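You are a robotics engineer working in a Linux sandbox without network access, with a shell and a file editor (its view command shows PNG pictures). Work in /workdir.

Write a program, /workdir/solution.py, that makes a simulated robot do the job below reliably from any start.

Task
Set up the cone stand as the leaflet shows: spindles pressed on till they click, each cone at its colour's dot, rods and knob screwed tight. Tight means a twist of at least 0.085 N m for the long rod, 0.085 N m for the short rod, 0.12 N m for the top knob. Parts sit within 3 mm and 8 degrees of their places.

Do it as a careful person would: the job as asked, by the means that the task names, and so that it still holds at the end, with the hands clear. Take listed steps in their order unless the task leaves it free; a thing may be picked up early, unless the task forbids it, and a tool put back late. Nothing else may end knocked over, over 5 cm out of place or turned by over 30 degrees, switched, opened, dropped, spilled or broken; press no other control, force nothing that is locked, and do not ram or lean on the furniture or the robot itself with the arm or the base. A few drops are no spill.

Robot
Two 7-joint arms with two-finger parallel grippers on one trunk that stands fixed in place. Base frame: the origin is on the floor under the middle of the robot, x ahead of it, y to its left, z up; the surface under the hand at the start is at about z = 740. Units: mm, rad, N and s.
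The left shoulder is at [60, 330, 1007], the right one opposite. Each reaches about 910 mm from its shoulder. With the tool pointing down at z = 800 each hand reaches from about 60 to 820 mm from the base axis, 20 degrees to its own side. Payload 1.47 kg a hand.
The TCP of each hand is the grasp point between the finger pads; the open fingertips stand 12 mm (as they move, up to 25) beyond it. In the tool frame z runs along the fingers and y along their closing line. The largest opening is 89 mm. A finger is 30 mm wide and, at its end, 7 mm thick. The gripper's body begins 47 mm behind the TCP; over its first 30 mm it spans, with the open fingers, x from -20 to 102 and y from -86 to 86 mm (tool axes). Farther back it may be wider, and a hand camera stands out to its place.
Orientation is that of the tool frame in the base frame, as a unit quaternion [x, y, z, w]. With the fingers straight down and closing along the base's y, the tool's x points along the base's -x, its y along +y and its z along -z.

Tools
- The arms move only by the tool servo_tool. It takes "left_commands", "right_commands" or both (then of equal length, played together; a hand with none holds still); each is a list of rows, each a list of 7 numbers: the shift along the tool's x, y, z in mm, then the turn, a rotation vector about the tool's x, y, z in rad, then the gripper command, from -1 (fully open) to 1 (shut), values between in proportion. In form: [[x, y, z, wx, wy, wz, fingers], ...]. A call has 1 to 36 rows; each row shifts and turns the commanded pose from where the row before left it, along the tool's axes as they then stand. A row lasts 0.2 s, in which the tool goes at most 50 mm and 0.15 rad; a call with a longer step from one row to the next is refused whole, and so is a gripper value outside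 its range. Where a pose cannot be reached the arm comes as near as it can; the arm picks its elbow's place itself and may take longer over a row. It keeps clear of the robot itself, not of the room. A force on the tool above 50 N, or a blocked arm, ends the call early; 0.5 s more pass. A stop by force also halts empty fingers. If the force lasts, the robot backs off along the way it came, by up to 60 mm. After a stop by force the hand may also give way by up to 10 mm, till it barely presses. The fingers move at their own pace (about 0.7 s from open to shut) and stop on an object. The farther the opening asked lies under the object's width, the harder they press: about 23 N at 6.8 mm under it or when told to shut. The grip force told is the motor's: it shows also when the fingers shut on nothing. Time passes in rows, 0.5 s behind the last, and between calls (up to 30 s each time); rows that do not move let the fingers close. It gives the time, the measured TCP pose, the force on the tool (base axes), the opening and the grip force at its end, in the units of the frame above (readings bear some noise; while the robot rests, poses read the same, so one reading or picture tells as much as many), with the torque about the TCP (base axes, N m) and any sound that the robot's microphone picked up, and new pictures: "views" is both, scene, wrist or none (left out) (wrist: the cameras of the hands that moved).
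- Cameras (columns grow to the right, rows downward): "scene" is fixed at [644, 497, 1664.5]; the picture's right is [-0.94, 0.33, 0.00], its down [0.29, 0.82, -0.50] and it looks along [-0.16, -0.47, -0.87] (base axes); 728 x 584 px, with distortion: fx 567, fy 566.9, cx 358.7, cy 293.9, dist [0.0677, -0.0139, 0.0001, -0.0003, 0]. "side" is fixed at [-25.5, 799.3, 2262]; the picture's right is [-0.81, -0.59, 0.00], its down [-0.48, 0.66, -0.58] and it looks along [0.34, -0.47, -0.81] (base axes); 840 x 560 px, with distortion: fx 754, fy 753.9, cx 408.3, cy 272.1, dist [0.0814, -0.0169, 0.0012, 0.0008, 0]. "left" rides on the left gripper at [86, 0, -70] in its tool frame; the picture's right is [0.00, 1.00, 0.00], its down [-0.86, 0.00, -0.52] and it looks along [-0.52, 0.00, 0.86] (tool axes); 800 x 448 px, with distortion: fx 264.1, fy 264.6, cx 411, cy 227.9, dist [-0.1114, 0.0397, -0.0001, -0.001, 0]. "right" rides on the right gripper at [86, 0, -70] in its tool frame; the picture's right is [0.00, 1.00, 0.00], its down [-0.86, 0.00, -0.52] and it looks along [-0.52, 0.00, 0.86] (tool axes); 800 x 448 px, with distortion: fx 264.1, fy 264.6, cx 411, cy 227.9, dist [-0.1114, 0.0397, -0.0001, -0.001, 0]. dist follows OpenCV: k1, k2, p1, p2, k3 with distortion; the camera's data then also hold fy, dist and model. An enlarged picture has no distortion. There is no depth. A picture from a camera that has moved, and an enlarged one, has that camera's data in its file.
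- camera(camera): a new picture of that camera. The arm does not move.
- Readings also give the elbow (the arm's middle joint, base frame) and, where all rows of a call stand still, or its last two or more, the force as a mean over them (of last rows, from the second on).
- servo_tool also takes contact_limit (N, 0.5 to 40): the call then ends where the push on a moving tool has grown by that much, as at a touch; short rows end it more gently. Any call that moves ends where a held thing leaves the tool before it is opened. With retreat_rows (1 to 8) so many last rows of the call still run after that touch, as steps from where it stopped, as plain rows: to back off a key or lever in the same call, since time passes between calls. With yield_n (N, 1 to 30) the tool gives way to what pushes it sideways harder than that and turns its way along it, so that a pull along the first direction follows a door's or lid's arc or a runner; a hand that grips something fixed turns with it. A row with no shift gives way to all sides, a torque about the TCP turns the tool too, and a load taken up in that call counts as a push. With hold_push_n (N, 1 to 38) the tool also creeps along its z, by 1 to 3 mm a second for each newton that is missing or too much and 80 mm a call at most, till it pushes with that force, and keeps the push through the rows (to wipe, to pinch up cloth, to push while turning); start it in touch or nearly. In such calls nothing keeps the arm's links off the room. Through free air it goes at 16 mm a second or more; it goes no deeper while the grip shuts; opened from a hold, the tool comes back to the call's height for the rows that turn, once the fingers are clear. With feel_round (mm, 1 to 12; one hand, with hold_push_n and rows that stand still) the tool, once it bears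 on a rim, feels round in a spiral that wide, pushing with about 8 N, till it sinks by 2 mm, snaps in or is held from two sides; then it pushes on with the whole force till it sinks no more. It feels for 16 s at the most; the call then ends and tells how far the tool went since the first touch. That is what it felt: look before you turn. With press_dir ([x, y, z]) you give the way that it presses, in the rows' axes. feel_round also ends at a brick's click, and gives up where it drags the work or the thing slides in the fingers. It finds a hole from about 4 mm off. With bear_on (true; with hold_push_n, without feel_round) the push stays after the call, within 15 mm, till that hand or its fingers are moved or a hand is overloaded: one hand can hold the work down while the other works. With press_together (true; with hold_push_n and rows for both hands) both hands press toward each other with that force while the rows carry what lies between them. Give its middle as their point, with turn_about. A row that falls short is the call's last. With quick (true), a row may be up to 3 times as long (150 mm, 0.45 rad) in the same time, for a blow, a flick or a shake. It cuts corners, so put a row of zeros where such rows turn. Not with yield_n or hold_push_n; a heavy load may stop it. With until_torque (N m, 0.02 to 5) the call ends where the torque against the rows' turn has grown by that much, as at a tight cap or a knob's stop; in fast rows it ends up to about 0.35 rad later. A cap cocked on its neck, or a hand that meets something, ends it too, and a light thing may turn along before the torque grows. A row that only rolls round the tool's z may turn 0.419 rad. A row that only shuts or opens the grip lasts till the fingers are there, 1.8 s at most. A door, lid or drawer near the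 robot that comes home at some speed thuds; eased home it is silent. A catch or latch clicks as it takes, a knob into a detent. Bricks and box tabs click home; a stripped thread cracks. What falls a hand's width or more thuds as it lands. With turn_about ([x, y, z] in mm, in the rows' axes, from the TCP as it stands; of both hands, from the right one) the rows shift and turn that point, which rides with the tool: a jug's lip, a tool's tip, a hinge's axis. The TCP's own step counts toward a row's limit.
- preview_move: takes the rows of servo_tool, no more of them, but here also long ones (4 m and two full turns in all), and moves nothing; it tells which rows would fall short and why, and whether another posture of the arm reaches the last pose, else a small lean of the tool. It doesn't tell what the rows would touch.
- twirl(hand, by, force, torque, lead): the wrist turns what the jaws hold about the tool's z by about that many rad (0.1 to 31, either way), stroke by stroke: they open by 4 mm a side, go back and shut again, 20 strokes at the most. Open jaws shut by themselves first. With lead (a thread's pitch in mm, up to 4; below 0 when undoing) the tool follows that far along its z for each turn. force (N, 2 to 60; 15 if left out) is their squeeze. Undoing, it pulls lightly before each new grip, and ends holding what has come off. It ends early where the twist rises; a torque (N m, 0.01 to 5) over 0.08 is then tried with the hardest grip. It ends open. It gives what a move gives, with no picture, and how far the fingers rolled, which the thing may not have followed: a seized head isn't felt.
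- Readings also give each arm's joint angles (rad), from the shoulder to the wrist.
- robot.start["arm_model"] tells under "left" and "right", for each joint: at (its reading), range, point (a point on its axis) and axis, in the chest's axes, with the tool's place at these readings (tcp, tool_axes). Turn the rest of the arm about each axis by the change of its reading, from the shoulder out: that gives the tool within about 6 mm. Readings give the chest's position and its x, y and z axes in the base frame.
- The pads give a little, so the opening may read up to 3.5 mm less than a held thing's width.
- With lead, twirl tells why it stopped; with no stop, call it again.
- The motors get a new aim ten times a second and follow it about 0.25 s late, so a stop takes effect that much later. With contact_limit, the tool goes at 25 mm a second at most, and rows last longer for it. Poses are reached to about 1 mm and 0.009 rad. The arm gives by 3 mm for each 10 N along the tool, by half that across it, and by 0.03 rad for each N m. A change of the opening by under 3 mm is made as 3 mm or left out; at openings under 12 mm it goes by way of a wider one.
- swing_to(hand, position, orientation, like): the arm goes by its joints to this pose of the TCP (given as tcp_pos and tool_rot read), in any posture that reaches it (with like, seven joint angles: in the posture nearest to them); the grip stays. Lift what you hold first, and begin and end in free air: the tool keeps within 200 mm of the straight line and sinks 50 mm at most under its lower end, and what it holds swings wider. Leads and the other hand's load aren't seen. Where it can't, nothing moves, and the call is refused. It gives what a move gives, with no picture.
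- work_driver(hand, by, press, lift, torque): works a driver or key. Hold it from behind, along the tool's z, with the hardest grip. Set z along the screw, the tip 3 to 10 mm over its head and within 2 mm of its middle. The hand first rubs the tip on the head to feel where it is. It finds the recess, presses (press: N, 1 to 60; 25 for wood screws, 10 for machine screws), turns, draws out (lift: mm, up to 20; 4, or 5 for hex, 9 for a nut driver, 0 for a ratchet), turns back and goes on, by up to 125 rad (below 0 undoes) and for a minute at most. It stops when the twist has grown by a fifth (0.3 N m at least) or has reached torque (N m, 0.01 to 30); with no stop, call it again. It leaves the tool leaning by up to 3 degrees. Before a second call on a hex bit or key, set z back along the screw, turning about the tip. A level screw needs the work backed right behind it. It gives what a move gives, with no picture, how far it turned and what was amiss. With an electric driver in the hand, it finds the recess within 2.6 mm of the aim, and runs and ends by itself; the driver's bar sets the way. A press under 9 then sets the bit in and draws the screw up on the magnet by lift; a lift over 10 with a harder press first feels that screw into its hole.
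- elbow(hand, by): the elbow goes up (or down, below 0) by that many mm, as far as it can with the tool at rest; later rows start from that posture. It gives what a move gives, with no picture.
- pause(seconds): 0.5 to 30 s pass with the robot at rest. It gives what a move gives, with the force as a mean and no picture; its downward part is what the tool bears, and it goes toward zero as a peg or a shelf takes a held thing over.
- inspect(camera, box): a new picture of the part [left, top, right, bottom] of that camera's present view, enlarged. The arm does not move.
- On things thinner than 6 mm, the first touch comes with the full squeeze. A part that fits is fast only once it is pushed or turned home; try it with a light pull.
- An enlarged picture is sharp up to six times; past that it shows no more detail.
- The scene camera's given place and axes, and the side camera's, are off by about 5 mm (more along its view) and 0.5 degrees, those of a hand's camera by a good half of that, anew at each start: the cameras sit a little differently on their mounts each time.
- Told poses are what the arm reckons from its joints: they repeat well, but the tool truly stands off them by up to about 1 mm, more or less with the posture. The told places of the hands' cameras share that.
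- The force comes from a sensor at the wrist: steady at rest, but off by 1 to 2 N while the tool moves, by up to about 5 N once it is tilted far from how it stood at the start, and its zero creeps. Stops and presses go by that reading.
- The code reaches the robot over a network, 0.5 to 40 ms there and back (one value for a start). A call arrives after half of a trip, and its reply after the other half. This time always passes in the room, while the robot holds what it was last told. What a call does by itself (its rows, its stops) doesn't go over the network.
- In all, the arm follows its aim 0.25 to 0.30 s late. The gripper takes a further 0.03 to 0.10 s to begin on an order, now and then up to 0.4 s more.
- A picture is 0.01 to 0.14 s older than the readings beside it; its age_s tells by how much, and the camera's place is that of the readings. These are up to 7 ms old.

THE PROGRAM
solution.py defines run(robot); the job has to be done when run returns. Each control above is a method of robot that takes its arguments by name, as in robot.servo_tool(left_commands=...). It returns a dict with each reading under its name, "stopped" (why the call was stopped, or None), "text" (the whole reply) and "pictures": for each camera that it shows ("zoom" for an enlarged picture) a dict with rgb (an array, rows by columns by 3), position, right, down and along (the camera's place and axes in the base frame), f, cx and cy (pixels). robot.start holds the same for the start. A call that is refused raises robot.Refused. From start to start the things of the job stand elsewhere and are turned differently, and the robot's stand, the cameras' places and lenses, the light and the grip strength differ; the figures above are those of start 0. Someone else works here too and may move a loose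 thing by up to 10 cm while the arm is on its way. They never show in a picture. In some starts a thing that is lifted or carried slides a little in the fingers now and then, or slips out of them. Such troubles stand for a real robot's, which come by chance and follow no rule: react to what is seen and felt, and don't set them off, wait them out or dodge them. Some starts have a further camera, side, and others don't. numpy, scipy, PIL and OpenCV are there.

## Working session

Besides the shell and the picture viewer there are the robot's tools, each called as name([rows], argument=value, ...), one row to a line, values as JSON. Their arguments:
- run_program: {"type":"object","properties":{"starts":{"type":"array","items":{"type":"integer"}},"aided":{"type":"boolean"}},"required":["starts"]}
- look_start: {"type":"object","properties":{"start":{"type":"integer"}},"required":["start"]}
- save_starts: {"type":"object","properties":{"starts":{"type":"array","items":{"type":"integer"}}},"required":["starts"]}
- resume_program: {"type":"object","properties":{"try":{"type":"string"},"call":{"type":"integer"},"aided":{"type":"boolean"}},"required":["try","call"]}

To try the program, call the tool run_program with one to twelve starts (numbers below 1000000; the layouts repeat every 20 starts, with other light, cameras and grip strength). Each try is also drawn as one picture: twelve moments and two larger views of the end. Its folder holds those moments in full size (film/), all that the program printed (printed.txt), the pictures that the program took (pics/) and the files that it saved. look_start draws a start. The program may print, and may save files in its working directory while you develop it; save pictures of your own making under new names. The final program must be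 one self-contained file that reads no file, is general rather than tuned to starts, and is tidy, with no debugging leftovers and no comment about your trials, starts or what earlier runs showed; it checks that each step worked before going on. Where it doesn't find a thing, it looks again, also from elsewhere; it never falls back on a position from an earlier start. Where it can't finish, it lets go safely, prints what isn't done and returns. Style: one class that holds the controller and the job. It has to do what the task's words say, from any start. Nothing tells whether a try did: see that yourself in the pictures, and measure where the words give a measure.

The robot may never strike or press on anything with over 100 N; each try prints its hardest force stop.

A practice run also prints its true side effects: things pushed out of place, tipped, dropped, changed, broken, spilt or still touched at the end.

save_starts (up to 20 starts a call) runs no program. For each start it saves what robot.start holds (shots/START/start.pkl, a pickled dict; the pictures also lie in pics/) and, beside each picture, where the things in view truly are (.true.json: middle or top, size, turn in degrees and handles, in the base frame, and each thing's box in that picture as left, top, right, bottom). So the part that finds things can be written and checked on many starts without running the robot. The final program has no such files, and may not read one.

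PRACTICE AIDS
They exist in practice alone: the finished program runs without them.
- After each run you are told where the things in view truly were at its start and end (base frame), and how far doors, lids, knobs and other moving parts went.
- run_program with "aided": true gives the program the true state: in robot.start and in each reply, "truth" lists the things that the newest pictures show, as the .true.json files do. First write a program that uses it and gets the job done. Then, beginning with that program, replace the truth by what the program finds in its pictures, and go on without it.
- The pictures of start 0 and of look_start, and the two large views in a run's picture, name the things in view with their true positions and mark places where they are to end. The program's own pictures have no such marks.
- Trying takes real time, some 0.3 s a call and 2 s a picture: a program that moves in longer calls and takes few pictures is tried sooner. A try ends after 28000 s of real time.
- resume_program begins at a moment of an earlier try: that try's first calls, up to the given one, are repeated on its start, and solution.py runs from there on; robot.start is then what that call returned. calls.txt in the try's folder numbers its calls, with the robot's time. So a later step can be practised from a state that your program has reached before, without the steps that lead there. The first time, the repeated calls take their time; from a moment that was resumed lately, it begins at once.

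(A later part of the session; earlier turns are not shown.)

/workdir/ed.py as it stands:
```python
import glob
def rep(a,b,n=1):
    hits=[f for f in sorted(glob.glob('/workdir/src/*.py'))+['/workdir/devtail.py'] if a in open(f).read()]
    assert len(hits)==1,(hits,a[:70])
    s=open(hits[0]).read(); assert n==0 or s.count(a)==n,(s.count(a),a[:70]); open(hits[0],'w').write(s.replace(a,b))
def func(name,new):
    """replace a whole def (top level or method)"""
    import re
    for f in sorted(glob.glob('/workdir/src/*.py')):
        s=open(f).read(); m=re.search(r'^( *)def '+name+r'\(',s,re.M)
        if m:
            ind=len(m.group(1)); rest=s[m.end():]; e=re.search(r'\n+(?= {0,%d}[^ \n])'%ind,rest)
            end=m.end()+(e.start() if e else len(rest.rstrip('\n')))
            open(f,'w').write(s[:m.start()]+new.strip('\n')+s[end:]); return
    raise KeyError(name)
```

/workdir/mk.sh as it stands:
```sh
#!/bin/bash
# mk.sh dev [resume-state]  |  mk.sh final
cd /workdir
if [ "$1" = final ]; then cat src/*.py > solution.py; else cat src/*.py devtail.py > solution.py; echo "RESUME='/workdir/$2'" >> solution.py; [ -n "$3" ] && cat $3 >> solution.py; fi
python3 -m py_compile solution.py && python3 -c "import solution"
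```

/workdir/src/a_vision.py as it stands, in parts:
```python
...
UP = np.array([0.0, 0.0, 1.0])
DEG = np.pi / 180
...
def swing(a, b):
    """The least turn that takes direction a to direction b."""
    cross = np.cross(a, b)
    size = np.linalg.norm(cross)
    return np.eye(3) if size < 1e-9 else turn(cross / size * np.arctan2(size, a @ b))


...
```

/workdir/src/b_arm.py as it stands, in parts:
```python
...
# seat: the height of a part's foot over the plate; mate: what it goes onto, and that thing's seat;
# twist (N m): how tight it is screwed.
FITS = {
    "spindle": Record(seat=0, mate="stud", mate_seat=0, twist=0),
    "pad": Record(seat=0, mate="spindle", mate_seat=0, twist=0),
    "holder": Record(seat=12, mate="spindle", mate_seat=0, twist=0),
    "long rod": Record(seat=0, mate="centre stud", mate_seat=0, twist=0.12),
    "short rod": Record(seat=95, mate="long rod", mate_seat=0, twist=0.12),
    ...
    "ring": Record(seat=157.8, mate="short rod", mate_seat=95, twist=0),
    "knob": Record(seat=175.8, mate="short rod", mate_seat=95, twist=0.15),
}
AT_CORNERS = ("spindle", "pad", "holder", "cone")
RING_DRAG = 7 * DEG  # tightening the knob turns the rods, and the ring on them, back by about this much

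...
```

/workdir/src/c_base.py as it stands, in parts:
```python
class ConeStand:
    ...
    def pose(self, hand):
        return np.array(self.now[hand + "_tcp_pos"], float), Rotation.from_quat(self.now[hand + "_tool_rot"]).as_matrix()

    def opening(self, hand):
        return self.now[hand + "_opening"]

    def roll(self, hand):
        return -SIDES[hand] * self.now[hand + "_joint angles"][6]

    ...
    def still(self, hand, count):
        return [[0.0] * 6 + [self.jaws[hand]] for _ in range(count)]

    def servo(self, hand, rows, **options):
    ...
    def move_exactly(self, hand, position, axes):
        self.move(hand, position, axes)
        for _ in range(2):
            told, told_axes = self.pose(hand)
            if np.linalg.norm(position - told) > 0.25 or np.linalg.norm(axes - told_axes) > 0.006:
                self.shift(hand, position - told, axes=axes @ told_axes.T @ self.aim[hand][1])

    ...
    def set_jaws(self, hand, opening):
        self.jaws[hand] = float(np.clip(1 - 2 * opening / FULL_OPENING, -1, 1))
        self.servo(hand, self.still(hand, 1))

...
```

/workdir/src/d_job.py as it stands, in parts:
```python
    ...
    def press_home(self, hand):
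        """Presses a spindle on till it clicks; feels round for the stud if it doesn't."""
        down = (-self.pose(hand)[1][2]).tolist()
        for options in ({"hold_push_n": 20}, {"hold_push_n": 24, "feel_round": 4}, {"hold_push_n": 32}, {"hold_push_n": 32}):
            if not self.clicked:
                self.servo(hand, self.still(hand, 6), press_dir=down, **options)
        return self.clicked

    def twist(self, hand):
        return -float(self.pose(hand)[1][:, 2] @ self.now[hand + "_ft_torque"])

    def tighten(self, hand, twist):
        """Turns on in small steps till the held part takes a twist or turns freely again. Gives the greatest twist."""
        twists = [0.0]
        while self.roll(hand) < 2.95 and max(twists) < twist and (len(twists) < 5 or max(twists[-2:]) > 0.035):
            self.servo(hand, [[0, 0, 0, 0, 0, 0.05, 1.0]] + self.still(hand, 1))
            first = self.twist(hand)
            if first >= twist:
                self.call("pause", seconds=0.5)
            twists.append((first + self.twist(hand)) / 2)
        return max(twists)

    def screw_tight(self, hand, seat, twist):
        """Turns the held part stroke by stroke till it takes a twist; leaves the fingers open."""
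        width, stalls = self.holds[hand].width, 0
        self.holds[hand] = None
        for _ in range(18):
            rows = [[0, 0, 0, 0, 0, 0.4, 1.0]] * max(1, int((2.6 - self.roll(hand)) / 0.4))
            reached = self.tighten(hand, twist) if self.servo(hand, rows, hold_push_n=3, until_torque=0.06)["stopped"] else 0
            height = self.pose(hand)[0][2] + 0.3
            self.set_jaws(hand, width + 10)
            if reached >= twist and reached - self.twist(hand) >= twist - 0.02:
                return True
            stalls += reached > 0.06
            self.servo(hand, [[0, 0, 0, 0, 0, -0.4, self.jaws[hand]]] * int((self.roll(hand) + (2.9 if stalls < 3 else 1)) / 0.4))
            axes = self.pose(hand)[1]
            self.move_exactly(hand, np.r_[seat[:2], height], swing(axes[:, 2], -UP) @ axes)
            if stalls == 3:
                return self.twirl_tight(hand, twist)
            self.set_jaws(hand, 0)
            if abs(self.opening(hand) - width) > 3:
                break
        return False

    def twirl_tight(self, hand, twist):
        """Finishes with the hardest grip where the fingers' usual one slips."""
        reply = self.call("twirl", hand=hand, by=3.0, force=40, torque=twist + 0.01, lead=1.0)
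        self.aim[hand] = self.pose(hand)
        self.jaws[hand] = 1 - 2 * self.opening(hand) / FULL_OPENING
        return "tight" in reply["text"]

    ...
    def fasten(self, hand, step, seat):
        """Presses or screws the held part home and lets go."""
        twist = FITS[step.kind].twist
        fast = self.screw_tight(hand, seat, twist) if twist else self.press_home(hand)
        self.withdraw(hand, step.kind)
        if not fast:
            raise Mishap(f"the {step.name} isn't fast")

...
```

```bash
cd /workdir && grep -E "TW|=====|MISHAP|unti" runs/023_start8/log.txt | cut -c1-150 | head -70
```

```text
===== 1002 long rod real 0 
1048 servo r [595.3, -135.2, 855.4] F [-0.6, -2.7, 1.9] Tz 0.0 o 17.8 j 2.253 t 1299 hold=3 unti=0.06
1055 servo r [596.0, -134.1, 855.0] F [-2.1, 1.6, 3.1] Tz 0.0 o 17.8 j 2.271 t 1309 hold=3 unti=0.06
1062 servo r [595.9, -134.2, 854.9] F [-1.7, 0.5, 2.7] Tz 0.0 o 17.8 j 2.285 t 1321 hold=3 unti=0.06
1069 servo r [595.5, -134.5, 854.5] F [-0.5, 0.6, 2.6] Tz -0.03 o 17.5 j 2.292 t 1332 hold=3 unti=0.06
1076 servo r [595.6, -134.6, 854.3] F [0.7, 0.0, 3.7] Tz 0.0 o 17.8 j 2.292 t 1346 hold=3 unti=0.06
1083 servo r [595.4, -135.1, 854.0] F [0.6, 0.5, 1.9] Tz -0.03 o 17.8 j 2.281 t 1357 hold=3 unti=0.06
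1090 servo r [595.8, -134.6, 853.2] F [-2.8, 0.2, 3.2] Tz -0.01 o 17.8 j 2.285 t 1368 hold=3 unti=0.06
1097 servo r [596.2, -133.6, 853.3] F [-1.4, 1.8, 2.9] Tz 0.0 o 17.5 j 2.288 t 1381 hold=3 unti=0.06
1104 servo r [595.3, -135.5, 853.6] F [0.4, -0.9, 0.8] Tz -0.07 o 17.8 j -0.969 t 1390 hold=3 unti=0.06 stopped in row 4 (right hand): the torque grew
  TW 0.062 [0.042, 0.031, 0.002, -0.019, -0.029, -0.078, -0.068, -0.068] -0.023
  TW 0.092 [0.062, 0.052, 0.032, 0.002, -0.028, -0.049, -0.059, -0.048] -0.005
  TW 0.072 [0.082, 0.052, 0.032, -0.008, -0.028, -0.038, -0.038, -0.028] 0.003
  TW 0.122 [0.082, 0.072, 0.062, 0.012, -0.018, -0.028, -0.018, -0.028] 0.017
  TW 0.131 [0.111, 0.091, 0.071, 0.031, 0.001, -0.009, -0.019, -0.019] 0.032
  TW 0.152 [0.121, 0.092, 0.091, 0.072, 0.031, 0.012, 0.001, 0.011] 0.054
  TW 0.111 [0.091, 0.091, 0.071, 0.051, 0.021, 0.011, 0.021, 0.011] 0.046
  TW 0.072 [0.073, 0.063, 0.043, 0.033, 0.023, 0.023, 0.013, 0.023] 0.037
  TW 0.192 [0.172, 0.152, 0.132, 0.132, 0.132, 0.122, 0.092, 0.092] 0.128
  TW 0.213 [0.212, 0.182, 0.132, 0.102, 0.073, 0.043, 0.043, 0.043] 0.104
  TW 0.192 [0.192, 0.172, 0.172, 0.163, 0.162, 0.172, 0.162, 0.162] 0.17
  TW 0.192 [0.152, 0.141, 0.172, 0.141, 0.121, 0.112, 0.102, 0.102] 0.13
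===== 1215 short rod real 174 
1237 servo r [595.1, -136.1, 917.7] F [-3.2, -3.2, 3.7] Tz 0.01 o 17.8 j 2.309 t 1532 hold=3 unti=0.06
1244 servo r [595.5, -134.5, 917.6] F [0.8, -0.2, 2.8] Tz 0.02 o 17.8 j 2.314 t 1544 hold=3 unti=0.06
1251 servo r [595.3, -134.8, 917.2] F [0.7, 0.0, 3.0] Tz 0.01 o 17.8 j 2.321 t 1556 hold=3 unti=0.06
1258 servo r [595.8, -134.1, 916.9] F [0.9, -0.9, 2.5] Tz -0.01 o 17.5 j 2.318 t 1568 hold=3 unti=0.06
1265 servo r [595.9, -134.7, 916.8] F [-0.2, 1.5, 1.9] Tz 0.0 o 17.8 j 2.316 t 1580 hold=3 unti=0.06
1272 servo r [595.4, -135.0, 915.9] F [0.9, -1.9, 1.7] Tz -0.02 o 17.8 j 2.321 t 1592 hold=3 unti=0.06
1279 servo r [596.0, -134.4, 915.4] F [-1.4, 1.9, 2.6] Tz 0.0 o 17.8 j 2.306 t 1603 hold=3 unti=0.06
1286 servo r [596.0, -135.0, 915.4] F [1.4, 0.2, 1.6] Tz -0.15 o 17.5 j 1.04 t 1615 hold=3 unti=0.06 stopped in row 11 (right hand): the torque grew 
  TW 0.121 [0.091, 0.071, 0.061, 0.061, 0.051, 0.051, 0.041, 0.041] 0.058
  TW 0.111 [0.071, 0.071, 0.071, 0.061, 0.061, 0.061, 0.051, 0.061] 0.064
  TW 0.101 [0.081, 0.081, 0.081, 0.071, 0.071, 0.071, 0.061, 0.061] 0.072
  TW 0.121 [0.091, 0.081, 0.071, 0.071, 0.061, 0.061, 0.061, 0.061] 0.07
  TW 0.081 [0.071, 0.071, 0.061, 0.061, 0.061, 0.061, 0.061, 0.061] 0.064
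  TW 0.231 [0.221, 0.221, 0.201, 0.201, 0.171, 0.101, 0.081, 0.061] 0.157
  TW 0.231 [0.201, 0.181, 0.181, 0.161, 0.151, 0.141, 0.131, 0.131] 0.16
  TW 0.211 [0.171, 0.161, 0.151, 0.131, 0.131, 0.121, 0.111, 0.101] 0.135
  TW 0.171 [0.151, 0.141, 0.121, 0.111, 0.101, 0.101, 0.081, 0.081] 0.111
  TW 0.131 [0.101, 0.091, 0.081, 0.071, 0.061, 0.061, 0.041, 0.041] 0.068
  TW 0.11 [0.101, 0.101, 0.071, 0.051, 0.021, 0.021, 0.011, -0.009] 0.046
  TW 0.151 [0.141, 0.141, 0.131, 0.121, 0.111, 0.09, 0.09, 0.081] 0.113
1401 servo r [596.3, -135.1, 915.4] F [1.8, -0.3, 0.8] Tz -0.13 o 17.5 j -2.592 t 1734 hold=3 unti=0.06 stopped in row 2 (right hand): the torque grew
  TW 0.139 [0.089, 0.069, 0.059, 0.059, 0.059, 0.049, 0.049, 0.049] 0.06
  TW 0.029 [0.019, 0.019, 0.019, 0.019, 0.019, 0.029, 0.019, 0.019] 0.02
  TW 0.23 [0.209, 0.199, 0.199, 0.169, 0.169, 0.129, 0.079, 0.059] 0.152
  TW 0.22 [0.2, 0.17, 0.16, 0.16, 0.14, 0.14, 0.12, 0.13] 0.152
  TW 0.2 [0.17, 0.15, 0.12, 0.12, 0.11, 0.1, 0.1, 0.09] 0.12
  TW 0.119 [0.109, 0.089, 0.069, 0.059, 0.049, 0.049, 0.049, 0.049] 0.065
  TW 0.13 [0.12, 0.1, 0.09, 0.07, 0.07, 0.06, 0.05, 0.06] 0.078
  TW 0.12 [0.08, 0.07, 0.08, 0.07, 0.08, 0.08, 0.08, 0.07] 0.076
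  TW 0.16 [0.14, 0.12, 0.13, 0.11, 0.09, 0.07, 0.08, 0.06] 0.1
  TW 0.199 [0.179, 0.169, 0.159, 0.159, 0.149, 0.119, 0.109, 0.099] 0.143
  TW 0.209 [0.219, 0.189, 0.209, 0.179, 0.149, 0.219, 0.209, 0.179] 0.194
  TW open [-0.011, -0.011, -0.011, -0.001, -0.011, -0.001, -0.011, -0.011] -0.008
```

```bash
cd /workdir && tail -32 runs/023_start8/log.txt | cut -c1-400 | grep -v -E "^(left|chest)"
```

```text
1483 servo r [595.8, -135.2, 915.4] F [1.3, -0.6, 0.9] Tz 0.2 o 17.5 j -2.128 t 1819
  TW 0.199 [0.179, 0.169, 0.159, 0.159, 0.149, 0.119, 0.109, 0.099] 0.143
1492 servo r [595.8, -135.1, 915.4] F [1.5, -0.2, 0.9] Tz 0.21 o 17.5 j -2.086 t 1828
  TW 0.209 [0.219, 0.189, 0.209, 0.179, 0.149, 0.219, 0.209, 0.179] 0.194
1501 servo r [595.8, -135.1, 915.4] F [1.4, -0.4, 0.9] Tz -0.01 o 29.7 j -2.072 t 1837
  TW open [-0.011, -0.011, -0.011, -0.001, -0.011, -0.001, -0.011, -0.011] -0.008
1510 twirl r [596.1, -135.3, 915.4] F [1.4, -0.1, 1.0] Tz -0.01 o 26.9 j -1.99 t 1857 fingers rolled: 0.017 strokes: 2 stopped: the twist at the wrist rose to the torque asked for
clock: 1857.0
right_tcp_pos: [596.1, -135.3, 915.4]
right_tool_rot: [0.333, 0.943, 0.002, -0.002]
right_ft_force: [1.4, -0.1, 1.0]
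right_mean force: [1.32, -0.06, 1.01]
right_ft_torque: [0.04, 0.24, -0.01]
right_opening: 26.9
right_grip_force: 0.1
right_joint angles: [-0.033, 0.414, 0.449, 1.691, -0.194, 1.082, -1.99]
right_elbow: [221.9, -313.1, 1256.0]
fingers rolled: 0.017
strokes: 2
stopped: the twist at the wrist rose to the torque asked for
{'stopped': 'the twist at the wrist rose to the torque asked for', 'clock': 1857.0, 'left_tcp_pos': [400.2, 368.7, 1059.7], 'left_tool_rot': [1.0, -0.001, 0.001, -0.001], 'left_ft_force': [0.3, -0.5, 0.2], 'left_mean force': [0.33, -0.5, 0.27], 'left_ft_torque': [0.09, 0.05, 0.01], 'left_opening': 46.5, 'left_grip_force': 0.0, 'left_joint angles': [-0.113, -0.468, 0.0, 2.22, -0.002, 1.386, -0.113]
```

```bash
cd /workdir && cat > x.py <<'E'
def run(robot):
    for t in (0.22,0.26,0.3,0.35,0.4,0.5):
        r=robot.twirl(hand="right", by=2.0, force=40, torque=t, lead=1.0)
        print(t,[l for l in r['text'].split('\n') if not l.startswith(('left_','right_','clock','chest'))])
        if 'crack' in r['text']: break
E
./mk.sh dev runs/022_start8/st/1002.pkl x.py
```

```text
(no output)
```

resume_program(try="023_start8", call=1510)

```text
start 8: the program ran to its end; ended at 1961 s after 6 calls; force stops 0; side effects: none; picture: runs/024_start8/film.png
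truly, at the start (base frame, mm): cone stand base middle [596.0, -135.0, 752.0], turned -89.0 degrees; cone pad middle [444.0, 278.0, 750.0], turned -96.0 degrees; cone holder middle [551.0, 259.0, 763.0], turned 102.0 degrees; yellow thread cone middle [618.0, -463.0, 793.0], turned -83.0 degrees; cone pad middle [436.0, 200.0, 750.0], turned -96.0 degrees; cone holder middle [694.0, 240.0, 757.0], turned -78.0 degrees; red thread cone middle [600.0, -308.0, 793.0], turned -83.0 degrees; cone pad middle [427.0, 123.0, 750.0], turned -96.0 degrees; cone holder middle [587.0, 180.0, 763.0], turned -171.0 degrees; green thread cone middle [627.0, -541.0, 793.0], turned -83.0 degrees; cone pad middle [419.0, 45.0, 750.0], turned -96.0 degrees; cone holder middle [516.0, 19.0, 763.0], turned 45.0 degrees; blue thread cone middle [609.0, -386.0, 793.0], turned -83.0 degrees; thread guide ring middle [478.0, -511.0, 755.0], turned -83.0 degrees; cone spindle middle [613.0, 260.0, 752.0], turned -161.0 degrees; cone spindle middle [514.0, 189.0, 752.0], turned 165.0 degrees
truly, at the end (base frame, mm): cone stand base middle [596.0, -135.0, 752.0], turned -89.0 degrees; cone pad middle [546.0, -87.0, 758.0], turned 63.0 degrees; cone holder middle [546.0, -86.0, 783.0], turned 71.0 degrees; yellow thread cone middle [618.0, -463.0, 793.0], turned -83.0 degrees; cone pad middle [644.0, -85.0, 758.0], turned -76.0 degrees; cone holder middle [548.0, -184.0, 783.0], turned -119.0 degrees; red thread cone middle [600.0, -308.0, 793.0], turned -83.0 degrees; cone pad middle [645.0, -184.0, 758.0], turned -87.0 degrees; cone holder middle [646.0, -184.0, 783.0], turned 159.0 degrees; green thread cone middle [627.0, -541.0, 793.0], turned -83.0 degrees; cone pad middle [547.0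, -185.0, 758.0], turned -156.0 degrees; cone holder middle [644.0, -86.0, 783.0], turned 26.0 degrees; blue thread cone middle [609.0, -386.0, 793.0], turned -83.0 degrees; thread guide ring middle [478.0, -511.0, 755.0], turned -83.0 degrees; cone spindle middle [547.0, -185.0, 783.0], turned 166.0 degrees; cone spindle middle [645.0, -183.0, 783.0], turned 85.0 degrees
0.22 ['fingers rolled: 0.017', 'strokes: 2', 'stopped: the twist at the wrist rose to the torque asked for']
0.26 ['fingers rolled: 2.007', 'strokes: 2']
0.3 ['fingers rolled: 2.007', 'strokes: 2']
0.35 ['fingers rolled: 2.007', 'strokes: 3']
0.4 ['fingers rolled: 2.007', 'strokes: 3']
0.5 ['fingers rolled: 2.007', 'strokes: 3']
```

```bash
cd /workdir && python3 - <<'E'
from ed import *
func("tighten",'''
    def tighten(self, hand, twist):
        """Turns on in small steps till the held part takes a twist, slips or turns freely again. Gives the greatest twist."""
        twists = [0.0]
        while self.roll(hand) < 2.95 and max(twists) < twist and len(twists) < (25 if max(twists[-2:]) > 0.035 else 5):
            self.servo(hand, [[0, 0, 0, 0, 0, 0.05, 1.0]] + self.still(hand, 1))
            twists.append(self.twist(hand))
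        return max(twists)
''')
func("screw_tight",'''
    def screw_tight(self, hand, seat, least, aim):
        """Turns the held part stroke by stroke till it takes a twist; leaves the fingers open."""
        width, stalls = self.holds[hand].width, 0
        self.holds[hand] = None
        for _ in range(18):
            rows = [[0, 0, 0, 0, 0, 0.4, 1.0]] * max(1, int((2.6 - self.roll(hand)) / 0.4))
            reached = self.tighten(hand, aim) if self.servo(hand, rows, hold_push_n=3, until_torque=0.06)["stopped"] else 0
            height, cut_short = self.pose(hand)[0][2] + 0.3, reached < aim and self.roll(hand) > 2.9
            self.set_jaws(hand, width + 10)
            if reached - self.twist(hand) >= least and not cut_short:
                return True
            stalls += reached > 0.06
            self.servo(hand, [[0, 0, 0, 0, 0, -0.4, self.jaws[hand]]] * int((self.roll(hand) + (2.9 if stalls < 3 else 1)) / 0.4))
            axes = self.pose(hand)[1]
            self.move_exactly(hand, np.r_[seat[:2], height], swing(axes[:, 2], -UP) @ axes)
            if stalls == 3:
                return self.twirl_tight(hand, least)
            self.set_jaws(hand, 0)
            if abs(self.opening(hand) - width) > 3:
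                break
        return False
''')
rep('''        return "tight" in reply["text"]''','''        return "torque asked" in (reply["stopped"] or "")''')
rep('''        fast = self.screw_tight(hand, seat, twist) if twist else self.press_home(hand)''','''        fast = self.screw_tight(hand, seat, *twist) if twist else self.press_home(hand)''')
rep('''# twist (N m): how tight it is screwed.''','''# twist (N m): the least that counts as tight, and what is aimed at. The rods get more than the knob, which turns them too.''')
rep("twist=0),","twist=None),",0)
rep("twist=0.12)","twist=(0.11, 0.18))",2)
rep("twist=0.15)","twist=(0.14, 0.16))")
rep("RING_DRAG = 7 * DEG","RING_DRAG = 2 * DEG")
E
./mk.sh dev
```

```text
(no output)
```

run_program(starts=[9,10,12,14,16,17,18,19], aided=true)

```text
start 9: the program ran to its end; ended at 1404 s after 1040 calls; force stops 0; side effects: none; picture: runs/025_start9/film.png
truly, at the start (base frame, mm): cone stand base middle [507.0, 15.0, 752.0], turned -90.0 degrees; cone pad middle [355.0, 412.0, 750.0], turned -90.0 degrees; cone holder middle [435.0, 412.0, 763.0], turned -90.0 degrees; yellow thread cone middle [493.0, -311.0, 793.0], turned -85.0 degrees; cone pad middle [355.0, 334.0, 750.0], turned -90.0 degrees; cone holder middle [435.0, 334.0, 763.0], turned -90.0 degrees; red thread cone middle [598.0, -136.0, 787.0], turned -106.0 degrees; cone pad middle [355.0, 256.0, 750.0], turned -90.0 degrees; cone holder middle [602.0, 270.0, 757.0], turned -106.0 degrees; green thread cone middle [500.0, -388.0, 793.0], turned -85.0 degrees; cone pad middle [355.0, 178.0, 750.0], turned -90.0 degrees; cone holder middle [449.0, 218.0, 763.0], turned -141.0 degrees; blue thread cone middle [485.0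, -233.0, 793.0], turned -85.0 degrees; thread guide ring middle [351.0, -355.0, 755.0], turned -85.0 degrees; cone spindle middle [495.0, 419.0, 752.0], turned 104.0 degrees; cone spindle middle [485.0, 372.0, 752.0], turned 157.0 degrees
truly, at the end (base frame, mm): cone stand base middle [505.0, 15.0, 752.0], turned -89.0 degrees; cone pad middle [456.0, 64.0, 758.0], turned 170.0 degrees; cone holder middle [457.0, -35.0, 783.0], turned -142.0 degrees; yellow thread cone middle [456.0, 62.0, 810.0], turned -94.0 degrees; cone pad middle [553.0, 65.0, 758.0], turned -128.0 degrees; cone holder middle [455.0, 64.0, 783.0], turned -122.0 degrees; red thread cone middle [457.0, -34.0, 810.0], turned -46.0 degrees; cone pad middle [554.0, -33.0, 758.0], turned -130.0 degrees; cone holder middle [554.0, 65.0, 783.0], turned 121.0 degrees; green thread cone middle [554.0, 64.0, 810.0], turned -166.0 degrees; cone pad middle [457.0, -35.0, 758.0], turned -139.0 degrees; cone holder middle [555.0, -33.0, 783.0], turned -150.0 degrees; blue thread cone middle [555.0, -34.0, 810.0], turned 35.0 degrees; thread guide ring middle [505.0, 15.0, 920.0], turned -88.0 degrees; cone spindle middle [457.0, -34.0, 783.0], turned 143.0 degrees; cone spindle middle [554.0, 65.0, 783.0], turned 137.0 degrees
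The cone stand is set up.
calls 1040 views 127 real 1901

start 10: the program ran to its end; ended at 1730 s after 1323 calls; force stops 0; side effects: none; picture: runs/025_start10/film.png
truly, at the start (base frame, mm): cone stand base middle [560.0, 10.0, 752.0], turned -97.0 degrees; cone pad middle [405.0, 412.0, 750.0], turned -90.0 degrees; cone holder middle [553.0, 424.0, 763.0], turned -45.0 degrees; yellow thread cone middle [735.0, -309.0, 787.0], turned 84.0 degrees; cone pad middle [405.0, 334.0, 750.0], turned -90.0 degrees; cone holder middle [572.0, 366.0, 763.0], turned -103.0 degrees; red thread cone middle [529.0, -177.0, 793.0], turned -93.0 degrees; cone pad middle [405.0, 256.0, 750.0], turned -90.0 degrees; cone holder middle [647.0, 356.0, 757.0], turned -61.0 degrees; green thread cone middle [516.0, -411.0, 793.0], turned -93.0 degrees; cone pad middle [405.0, 178.0, 750.0], turned -90.0 degrees; cone holder middle [485.0, 178.0, 763.0], turned -90.0 degrees; blue thread cone middle [627.0, -203.0, 787.0], turned -114.0 degrees; thread guide ring middle [373.0, -356.0, 755.0], turned -93.0 degrees; cone spindle middle [691.0, 420.0, 746.0], turned 123.0 degrees; cone spindle middle [670.0, 279.0, 746.0], turned 13.0 degrees
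truly, at the end (base frame, mm): cone stand base middle [557.0, 11.0, 752.0], turned -97.0 degrees; cone pad middle [515.0, 66.0, 758.0], turned 60.0 degrees; cone holder middle [515.0, 66.0, 783.0], turned -85.0 degrees; yellow thread cone middle [514.0, 65.0, 810.0], turned 55.0 degrees; cone pad middle [611.0, 53.0, 758.0], turned -141.0 degrees; cone holder middle [502.0, -32.0, 783.0], turned -114.0 degrees; red thread cone middle [502.0, -32.0, 810.0], turned -113.0 degrees; cone pad middle [599.0, -44.0, 758.0], turned -137.0 degrees; cone holder middle [612.0, 53.0, 783.0], turned -112.0 degrees; green thread cone middle [613.0, 52.0, 810.0], turned -163.0 degrees; cone pad middle [503.0, -31.0, 758.0], turned -150.0 degrees; cone holder middle [599.0, -44.0, 783.0], turned -111.0 degrees; blue thread cone middle [599.0, -43.0, 810.0], turned -55.0 degrees; thread guide ring middle [557.0, 10.0, 920.0], turned -94.0 degrees; cone spindle middle [612.0, 53.0, 783.0], turned 117.0 degrees; cone spindle middle [502.0, -31.0, 783.0], turned 106.0 degrees
Trouble: the fingers missed the cone.
Trouble: the cone slipped out of the fingers.
The cone stand is set up.
calls 1323 views 182 real 2105

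start 12: the program ran to its end; ended at 1880 s after 1407 calls; force stops 0; side effects: none; picture: runs/025_start12/film.png
truly, at the start (base frame, mm): cone stand base middle [659.0, -87.0, 752.0], turned -93.0 degrees; cone pad middle [494.0, 309.0, 750.0], turned -88.0 degrees; cone holder middle [574.0, 312.0, 763.0], turned -88.0 degrees; yellow thread cone middle [797.0, -404.0, 787.0], turned 168.0 degrees; cone pad middle [497.0, 231.0, 750.0], turned -88.0 degrees; cone holder middle [743.0, 264.0, 757.0], turned 70.0 degrees; red thread cone middle [629.0, -251.0, 793.0], turned 36.0 degrees; cone pad middle [499.0, 153.0, 750.0], turned -88.0 degrees; cone holder middle [568.0, 264.0, 763.0], turned 95.0 degrees; green thread cone middle [656.0, -497.0, 793.0], turned -92.0 degrees; cone pad middle [501.0, 75.0, 750.0], turned -88.0 degrees; cone holder middle [604.0, 88.0, 763.0], turned 46.0 degrees; blue thread cone middle [728.0, -313.0, 787.0], turned 133.0 degrees; thread guide ring middle [513.0, -445.0, 755.0], turned -92.0 degrees; cone spindle middle [644.0, 314.0, 775.0], turned -88.0 degrees; cone spindle middle [741.0, 178.0, 746.0], turned -19.0 degrees
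truly, at the end (base frame, mm): cone stand base middle [657.0, -91.0, 752.0], turned -94.0 degrees; cone pad middle [611.0, -38.0, 758.0], turned 30.0 degrees; cone holder middle [611.0, -38.0, 783.0], turned -118.0 degrees; yellow thread cone middle [797.0, -404.0, 787.0], turned 168.0 degrees; cone pad middle [709.0, -44.0, 758.0], turned -68.0 degrees; cone holder middle [708.0, -45.0, 783.0], turned 130.0 degrees; red thread cone middle [629.0, -251.0, 793.0], turned 36.0 degrees; cone pad middle [702.0, -142.0, 758.0], turned -69.0 degrees; cone holder middle [605.0, -136.0, 783.0], turned 3.0 degrees; green thread cone middle [656.0, -497.0, 793.0], turned -92.0 degrees; cone pad middle [605.0, -137.0, 758.0], turned -157.0 degrees; cone holder middle [703.0, -142.0, 783.0], turned 61.0 degrees; blue thread cone middle [728.0, -313.0, 787.0], turned 133.0 degrees; thread guide ring middle [513.0, -445.0, 755.0], turned -92.0 degrees; cone spindle middle [709.0, -45.0, 783.0], turned -27.0 degrees; cone spindle middle [703.0, -143.0, 783.0], turned 100.0 degrees
Trouble: the spindle slipped out of the fingers.
Trouble: the long rod isn't where it was.
Trouble: the long rod isn't where it was.
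Trouble: the long rod isn't where it was.
Trouble: no long rod is in sight.
Trouble: the long rod isn't where it was.
Trouble: the long rod isn't where it was.
Trouble: no long rod is in sight.
Not done: long rod, short rod, cone for the blue corner, cone for the green corner, cone for the red corner, cone for the yellow corner, ring, knob
calls 1407 views 279 real 2373

start 14: the program ran to its end; ended at 1735 s after 1330 calls; force stops 0; side effects: none; picture: runs/025_start14/film.png
truly, at the start (base frame, mm): cone stand base middle [498.0, -125.0, 752.0], turned -88.0 degrees; cone pad middle [349.0, 267.0, 750.0], turned -91.0 degrees; cone holder middle [429.0, 265.0, 763.0], turned -91.0 degrees; yellow thread cone middle [601.0, -453.0, 787.0], turned -165.0 degrees; cone pad middle [347.0, 189.0, 750.0], turned -91.0 degrees; cone holder middle [428.0, 94.0, 763.0], turned 81.0 degrees; red thread cone middle [572.0, -284.0, 787.0], turned -101.0 degrees; cone pad middle [345.0, 111.0, 750.0], turned -91.0 degrees; cone holder middle [599.0, 95.0, 757.0], turned 110.0 degrees; green thread cone middle [465.0, -547.0, 793.0], turned -88.0 degrees; cone pad middle [344.0, 33.0, 750.0], turned -91.0 degrees; cone holder middle [424.0, 31.0, 763.0], turned -91.0 degrees; blue thread cone middle [660.0, -363.0, 787.0], turned -176.0 degrees; thread guide ring middle [318.0, -505.0, 755.0], turned -88.0 degrees; cone spindle middle [499.0, 263.0, 775.0], turned -91.0 degrees; cone spindle middle [623.0, 227.0, 746.0], turned 132.0 degrees
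truly, at the end (base frame, mm): cone stand base middle [498.0, -125.0, 752.0], turned -88.0 degrees; cone pad middle [447.0, -78.0, 758.0], turned 38.0 degrees; cone holder middle [447.0, -78.0, 783.0], turned 98.0 degrees; yellow thread cone middle [601.0, -453.0, 787.0], turned -165.0 degrees; cone pad middle [545.0, -75.0, 758.0], turned -134.0 degrees; cone holder middle [549.0, -173.0, 783.0], turned 61.0 degrees; red thread cone middle [572.0, -284.0, 787.0], turned -101.0 degrees; cone pad middle [549.0, -173.0, 758.0], turned 39.0 degrees; cone holder middle [546.0, -75.0, 783.0], turned 101.0 degrees; green thread cone middle [465.0, -547.0, 793.0], turned -88.0 degrees; cone pad middle [450.0, -176.0, 758.0], turned -161.0 degrees; cone holder middle [451.0, -176.0, 783.0], turned -113.0 degrees; blue thread cone middle [832.0, -354.0, 760.0], turned -175.0 degrees; thread guide ring middle [318.0, -505.0, 755.0], turned -88.0 degrees; cone spindle middle [450.0, -176.0, 783.0], turned -125.0 degrees; cone spindle middle [548.0, -173.0, 783.0], turned 135.0 degrees
Trouble: the cone slipped out of the fingers.
Trouble: the cone isn't where it was.
Trouble: no cone for the blue corner is in sight.
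Trouble: the cone for the blue corner is out of reach.
Trouble: the cone for the blue corner is out of reach.
Trouble: the cone for the blue corner is out of reach.
Trouble: the cone for the blue corner is out of reach.
Not done: cone for the blue corner, cone for the green corner, cone for the red corner, cone for the yellow corner, ring, knob
calls 1330 views 244 real 2173

start 16: the program ran to its end; ended at 1464 s after 1105 calls; force stops 0; side effects: none; picture: runs/025_start16/film.png
truly, at the start (base frame, mm): cone stand base middle [551.0, -30.0, 752.0], turned -84.0 degrees; cone pad middle [405.0, 362.0, 750.0], turned -90.0 degrees; cone holder middle [485.0, 362.0, 763.0], turned -90.0 degrees; yellow thread cone middle [524.0, -365.0, 793.0], turned 109.0 degrees; cone pad middle [405.0, 284.0, 750.0], turned -90.0 degrees; cone holder middle [574.0, 283.0, 763.0], turned 75.0 degrees; red thread cone middle [647.0, -200.0, 787.0], turned -92.0 degrees; cone pad middle [405.0, 206.0, 750.0], turned -90.0 degrees; cone holder middle [497.0, 215.0, 763.0], turned 10.0 degrees; green thread cone middle [546.0, -440.0, 793.0], turned -86.0 degrees; cone pad middle [405.0, 128.0, 750.0], turned -90.0 degrees; cone holder middle [485.0, 128.0, 763.0], turned -90.0 degrees; blue thread cone middle [525.0, -256.0, 793.0], turned 151.0 degrees; thread guide ring middle [398.0, -404.0, 755.0], turned -86.0 degrees; cone spindle middle [629.0, 366.0, 746.0], turned 118.0 degrees; cone spindle middle [631.0, 277.0, 746.0], turned 151.0 degrees
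truly, at the end (base frame, mm): cone stand base middle [551.0, -30.0, 752.0], turned -84.0 degrees; cone pad middle [497.0, 14.0, 758.0], turned -60.0 degrees; cone holder middle [605.0, -73.0, 783.0], turned -129.0 degrees; yellow thread cone middle [497.0, 13.0, 810.0], turned 129.0 degrees; cone pad middle [507.0, -83.0, 758.0], turned -130.0 degrees; cone holder middle [497.0, 14.0, 783.0], turned 44.0 degrees; red thread cone middle [506.0, -84.0, 810.0], turned -32.0 degrees; cone pad middle [605.0, -73.0, 758.0], turned -109.0 degrees; cone holder middle [507.0, -84.0, 783.0], turned -20.0 degrees; green thread cone middle [595.0, 24.0, 810.0], turned -146.0 degrees; cone pad middle [594.0, 24.0, 758.0], turned -150.0 degrees; cone holder middle [594.0, 24.0, 783.0], turned -90.0 degrees; blue thread cone middle [606.0, -72.0, 810.0], turned -89.0 degrees; thread guide ring middle [551.0, -30.0, 920.0], turned -80.0 degrees; cone spindle middle [605.0, -73.0, 783.0], turned 133.0 degrees; cone spindle middle [594.0, 24.0, 783.0], turned 133.0 degrees
Trouble: the fingers met something beside the pad.
The cone stand is set up.
calls 1105 views 150 real 1928

start 17: the simulator could not run this start; take another

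start 18: the program ran to its end; ended at 1420 s after 1024 calls; force stops 1, the hardest at 50 N; side effects: none; picture: runs/025_start18/film.png
truly, at the start (base frame, mm): cone stand base middle [503.0, 62.0, 752.0], turned -91.0 degrees; cone pad middle [336.0, 457.0, 750.0], turned -87.0 degrees; cone holder middle [416.0, 462.0, 763.0], turned -87.0 degrees; yellow thread cone middle [482.0, -255.0, 793.0], turned -91.0 degrees; cone pad middle [341.0, 379.0, 750.0], turned -87.0 degrees; cone holder middle [435.0, 371.0, 763.0], turned 87.0 degrees; red thread cone middle [605.0, -156.0, 787.0], turned 34.0 degrees; cone pad middle [345.0, 301.0, 750.0], turned -87.0 degrees; cone holder middle [437.0, 282.0, 763.0], turned 24.0 degrees; green thread cone middle [480.0, -333.0, 793.0], turned -91.0 degrees; cone pad middle [349.0, 223.0, 750.0], turned -87.0 degrees; cone holder middle [416.0, 216.0, 763.0], turned -123.0 degrees; blue thread cone middle [484.0, -177.0, 793.0], turned -91.0 degrees; thread guide ring middle [336.0, -282.0, 755.0], turned -91.0 degrees; cone spindle middle [595.0, 483.0, 746.0], turned 118.0 degrees; cone spindle middle [478.0, 412.0, 752.0], turned 21.0 degrees
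truly, at the end (base frame, mm): cone stand base middle [500.0, 62.0, 752.0], turned -90.0 degrees; cone pad middle [452.0, 112.0, 758.0], turned 53.0 degrees; cone holder middle [550.0, 111.0, 783.0], turned -126.0 degrees; yellow thread cone middle [452.0, 112.0, 810.0], turned -111.0 degrees; cone pad middle [550.0, 112.0, 758.0], turned -107.0 degrees; cone holder middle [451.0, 111.0, 783.0], turned 41.0 degrees; red thread cone middle [451.0, 13.0, 810.0], turned 24.0 degrees; cone pad middle [550.0, 13.0, 758.0], turned -136.0 degrees; cone holder middle [549.0, 14.0, 783.0], turned -16.0 degrees; green thread cone middle [550.0, 110.0, 810.0], turned -160.0 degrees; cone pad middle [452.0, 13.0, 758.0], turned -136.0 degrees; cone holder middle [451.0, 13.0, 783.0], turned -143.0 degrees; blue thread cone middle [550.0, 14.0, 810.0], turned 59.0 degrees; thread guide ring middle [501.0, 62.0, 920.0], turned -89.0 degrees; cone spindle middle [549.0, 111.0, 783.0], turned 158.0 degrees; cone spindle middle [452.0, 13.0, 783.0], turned 141.0 degrees
The cone stand is set up.
calls 1024 views 124 real 1905

start 19: the program ran to its end; ended at 1458 s after 1084 calls; force stops 0; side effects: none; picture: runs/025_start19/film.png
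truly, at the start (base frame, mm): cone stand base middle [556.0, -77.0, 752.0], turned -86.0 degrees; cone pad middle [399.0, 316.0, 750.0], turned -92.0 degrees; cone holder middle [460.0, 333.0, 763.0], turned -83.0 degrees; yellow thread cone middle [583.0, -392.0, 793.0], turned -178.0 degrees; cone pad middle [397.0, 238.0, 750.0], turned -92.0 degrees; cone holder middle [626.0, 150.0, 757.0], turned -1.0 degrees; red thread cone middle [607.0, -237.0, 793.0], turned -90.0 degrees; cone pad middle [394.0, 160.0, 750.0], turned -92.0 degrees; cone holder middle [456.0, 238.0, 763.0], turned 1.0 degrees; green thread cone middle [589.0, -465.0, 793.0], turned 179.0 degrees; cone pad middle [392.0, 82.0, 750.0], turned -92.0 degrees; cone holder middle [458.0, 126.0, 763.0], turned -82.0 degrees; blue thread cone middle [576.0, -306.0, 793.0], turned 178.0 degrees; thread guide ring middle [464.0, -425.0, 755.0], turned -90.0 degrees; cone spindle middle [539.0, 322.0, 754.0], turned 85.0 degrees; cone spindle middle [529.0, 264.0, 752.0], turned 89.0 degrees
truly, at the end (base frame, mm): cone stand base middle [549.0, -83.0, 752.0], turned -87.0 degrees; cone pad middle [399.0, 316.0, 750.0], turned -92.0 degrees; cone holder middle [460.0, 333.0, 763.0], turned -83.0 degrees; yellow thread cone middle [583.0, -392.0, 793.0], turned -178.0 degrees; cone pad middle [397.0, 238.0, 750.0], turned -92.0 degrees; cone holder middle [626.0, 150.0, 757.0], turned -1.0 degrees; red thread cone middle [607.0, -237.0, 793.0], turned -90.0 degrees; cone pad middle [394.0, 160.0, 750.0], turned -92.0 degrees; cone holder middle [456.0, 238.0, 763.0], turned 1.0 degrees; green thread cone middle [589.0, -465.0, 793.0], turned 179.0 degrees; cone pad middle [392.0, 82.0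, 750.0], turned -92.0 degrees; cone holder middle [458.0, 126.0, 763.0], turned -82.0 degrees; blue thread cone middle [576.0, -306.0, 793.0], turned 178.0 degrees; thread guide ring middle [464.0, -425.0, 755.0], turned -90.0 degrees; cone spindle middle [503.0, -134.0, 783.0], turned 125.0 degrees; cone spindle middle [595.0, -31.0, 783.0], turned 107.0 degrees
Trouble: the spindle slipped out of the fingers.
Trouble: the spindle for the red corner isn't fast.
Trouble: the spindle for the red corner isn't fast.
Trouble: the spindle for the red corner isn't fast.
Trouble: the spindle for the red corner isn't fast.
Trouble: the spindle for the red corner isn't fast.
Trouble: the spindle for the red corner isn't fast.
Trouble: the spindle for the red corner isn't fast.
Not done: spindle for the red corner, spindle for the yellow corner, pad for the blue corner, pad for the green corner, pad for the red corner, pad for the yellow corner, holder for the blue corner, holder for the green corner, holder for the red corner, holder for the yellow corner, long rod, short rod, cone for the blue corner, cone for the green corner, cone for the red corner, cone for the yellow corner, ring, knob
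calls 1084 views 232 real 2029
```

```bash
cd /workdir && for r in 14 10 12 19; do echo "--- $r"; n=$(grep -m1 "slipped" runs/025_start$r/log.txt | awk '{print $3}'); W=130 ./lg 025_start$r $((n-9)) $n | tail -13; done; echo; W=130 ./lg 022_start14 752 761 | tail -12;  W=130 ./lg 022_start10 200 207 | tail -12
```

```text
--- 14
765 swing r [660.2,-363.4,896.1] F [0.4,-0.9,1.3] Tz 0.01 o 58.5 j [-0.0,0.5,-0.0,1.6,0.0,1.1,-0.1] t 1019
  settle cone [102] play 0.0 d [-0.2  0.9  0. ] axis [-0.0,0.0,1.0] score 0.96 blue
768 servo r [659.3,-362.2,895.5] F [0.1,-0.4,0.5] Tz 0.0 o 58.5 j -0.059 t 1020
769 servo r [659.4,-362.5,895.9] F [0.0,-0.4,0.7] Tz 0.0 o 58.5 j -0.07 t 1021
770 servo r [659.3,-362.6,895.7] F [0.2,-0.4,0.5] Tz 0.01 o 58.5 j -0.068 t 1022
771 servo r [659.4,-362.3,823.5] F [-0.1,-0.3,0.4] Tz 0.01 o 58.5 j -0.072 t 1025 cont=5
772 servo r [659.3,-362.4,823.7] F [-0.2,-0.5,0.5] Tz 0.01 o 38.4 j -0.07 t 1027
773 servo r [659.0,-361.8,884.1] F [0.0,-0.2,-0.7] Tz 0.0 o 38.4 j -0.066 t 1029
774 swing r [662.0,-361.6,1025.1] F [0.0,-0.4,1.2] Tz 0.01 o 0.0 j [-0.0,0.4,-0.0,1.3,0.0,1.4,-0.1] t 1031 heard: thud stopped (ri
!!!!! MISHAP 774 the cone slipped out of the fingers
===== recover 774
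--- 10
1019 servo r [735.6,-308.6,896.2] F [-0.7,-1.4,0.7] Tz 0.0 o 58.4 j 0.023 t 1337
1020 servo r [735.2,-307.9,895.9] F [-0.7,-1.5,0.4] Tz 0.0 o 58.4 j 0.024 t 1337
1021 servo r [736.0,-308.5,896.7] F [-0.6,-1.3,0.8] Tz 0.01 o 58.4 j 0.019 t 1338
1022 servo r [736.0,-308.3,824.6] F [-0.4,-1.5,0.6] Tz 0.01 o 58.4 j 0.017 t 1342 cont=5
1023 servo r [735.9,-308.4,824.2] F [-0.4,-1.4,0.7] Tz 0.0 o 38.3 j 0.017 t 1343
1024 servo r [735.7,-308.2,885.3] F [-0.9,-1.6,-0.5] Tz 0.0 o 38.3 j 0.019 t 1345
1025 swing r [719.9,-308.4,1025.7] F [-0.5,-1.7,-0.2] Tz -0.01 o 38.3 j [0.0,0.8,-0.0,0.7,0.0,1.6,0.0] t 1347
1026 swing r [638.4,-223.4,1025.7] F [-0.7,-1.6,0.0] Tz 0.01 o 38.3 j [0.2,0.4,-0.0,1.4,0.0,1.4,0.3] t 1348
1027 swing r [558.4,-138.9,1025.7] F [-0.4,-1.4,0.6] Tz 0.0 o 0.0 j [0.3,0.2,0.0,1.6,-0.0,1.3,0.6] t 1350 heard: thud stopped (rig
!!!!! MISHAP 1027 the cone slipped out of the fingers
===== recover 1027
--- 12
195 servo l [639.1,308.4,866.2] F [-0.5,-0.4,-0.1] Tz -0.01 o 24.0 j 1.323 t 255
196 servo l [639.0,307.7,866.3] F [-0.7,-0.4,0.1] Tz -0.01 o 24.0 j 1.332 t 256
197 servo l [639.1,307.6,866.2] F [-0.7,-0.3,-0.2] Tz -0.02 o 24.0 j 1.332 t 256
198 servo l [638.9,307.7,801.1] F [-0.7,-0.5,0.2] Tz -0.02 o 24.0 j 1.417 t 260 cont=5
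199 servo l [638.8,307.8,800.9] F [-0.4,-0.6,0.1] Tz 0.01 o 7.9 j 1.417 t 261
200 servo l [639.4,307.7,831.6] F [-0.2,-0.7,-0.2] Tz 0.01 o 7.9 j 1.374 t 262
201 swing l [639.5,307.7,851.3] F [-0.4,-0.6,-0.5] Tz 0.0 o 7.9 j [0.1,0.4,0.0,1.9,-0.5,0.7,1.3] t 263
202 swing l [651.8,199.7,851.6] F [-0.4,-0.4,-0.3] Tz 0.01 o 0.0 j [0.3,0.4,-0.0,1.9,-0.3,0.6,0.9] t 265 stopped (left hand): the 
!!!!! MISHAP 202 the spindle slipped out of the fingers
===== recover 202
--- 19
161 servo r [429.0,-33.8,963.3] F [1.6,1.0,-0.9] Tz 0.16 o 23.6 j -0.291 t 201 cont=5
162 servo r [429.1,-33.9,963.2] F [1.8,0.6,-0.8] Tz 0.17 o 8.1 j -0.288 t 202
163 servo l [430.0,17.4,936.4] F [0.4,-0.3,-0.9] Tz -0.06 o 31.6 j -2.035 t 203
164 servo l [430.0,70.9,981.2] F [0.1,-0.2,-1.3] Tz -0.05 o 31.6 j -1.95 t 204
165 swing l [420.1,171.3,1007.6] F [0.3,-0.4,-1.0] Tz -0.05 o 31.6 j [0.1,-0.4,-0.0,2.4,0.6,1.1,-1.3] t 206
166 swing l [410.2,270.0,1033.9] F [-0.5,-0.2,-0.9] Tz 0.0 o 31.6 j [-0.0,-0.4,-0.0,2.3,0.3,1.3,-0.7] t 207
167 swing l [400.2,370.0,1060.8] F [-0.5,-0.5,-0.1] Tz 0.0 o 31.6 j [-0.1,-0.5,0.0,2.2,0.0,1.4,-0.1] t 208
169 swing r [508.4,-87.4,943.8] F [1.6,0.7,-0.7] Tz 0.09 o 8.1 j [0.3,0.1,0.1,2.1,0.5,0.9,-0.3] t 211
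170 swing r [556.2,-115.5,930.3] F [1.8,1.2,-0.7] Tz 0.02 o 0.0 j [0.3,0.2,0.0,1.9,0.2,1.0,-0.3] t 212 heard: thud stopped (right 
!!!!! MISHAP 170 the spindle slipped out of the fingers
===== recover 170

752 swing r [578.9,-318.9,896.0] F [-0.1,-0.3,0.5] Tz 0.0 o 58.5 j [0.1,0.2,-0.0,2.0,0.0,0.9,0.3] t 1011
753 swing r [659.7,-362.4,895.9] F [0.0,-0.2,0.7] Tz 0.0 o 58.5 j [-0.0,0.5,-0.0,1.6,0.0,1.1,-0.1] t 1012
  settle cone [102] play 0.0 d [-0.3  0.6 -0. ] axis [-0.0,0.0,1.0] score 0.96 blue
756 servo r [659.8,-362.5,896.2] F [0.0,-0.1,0.5] Tz 0.0 o 58.5 j -0.063 t 1014
757 servo r [659.5,-362.3,895.8] F [0.1,0.1,0.5] Tz 0.0 o 58.5 j -0.059 t 1015
758 servo r [659.7,-362.5,896.2] F [-0.1,-0.3,0.4] Tz 0.0 o 58.5 j -0.063 t 1015
759 servo r [659.9,-362.4,823.7] F [-0.2,-0.3,1.1] Tz 0.0 o 58.5 j -0.065 t 1019 cont=5
760 servo r [659.4,-362.4,824.2] F [0.2,-0.7,0.3] Tz 0.01 o 38.4 j -0.065 t 1020
761 servo r [659.8,-362.3,870.4] F [-0.1,-0.3,0.6] Tz 0.0 o 0.0 j -0.063 t 1021 STOP 6 (right hand): the held thing le
!!!!! MISHAP 761 the cone slipped out of the fingers
===== recover 761
201 servo l [677.1,398.9,818.1] F [-0.6,0.6,0.3] Tz -0.01 o 31.7 j 0.878 t 250
202 servo l [677.8,398.1,818.2] F [-0.9,0.4,0.1] Tz -0.01 o 31.7 j 0.887 t 251
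203 servo l [676.3,398.4,818.0] F [-0.6,0.4,0.3] Tz 0.0 o 31.7 j 0.871 t 252
204 servo l [676.9,398.4,767.8] F [-0.1,0.4,0.0] Tz 0.0 o 31.7 j 0.869 t 254 cont=5
205 servo l [676.7,398.4,767.5] F [-0.4,0.6,0.2] Tz 0.0 o 15.8 j 0.869 t 255
206 servo l [676.7,398.6,797.6] F [-0.4,0.6,-0.1] Tz 0.0 o 15.8 j 0.869 t 257
207 swing l [676.6,398.6,797.3] F [-0.4,0.4,0.2] Tz 0.0 o 0.0 j [-0.1,0.7,0.0,1.5,-0.0,0.9,0.9] t 258 stopped (left hand): the hel
!!!!! MISHAP 207 the spindle slipped out of the fingers
===== recover 207
```

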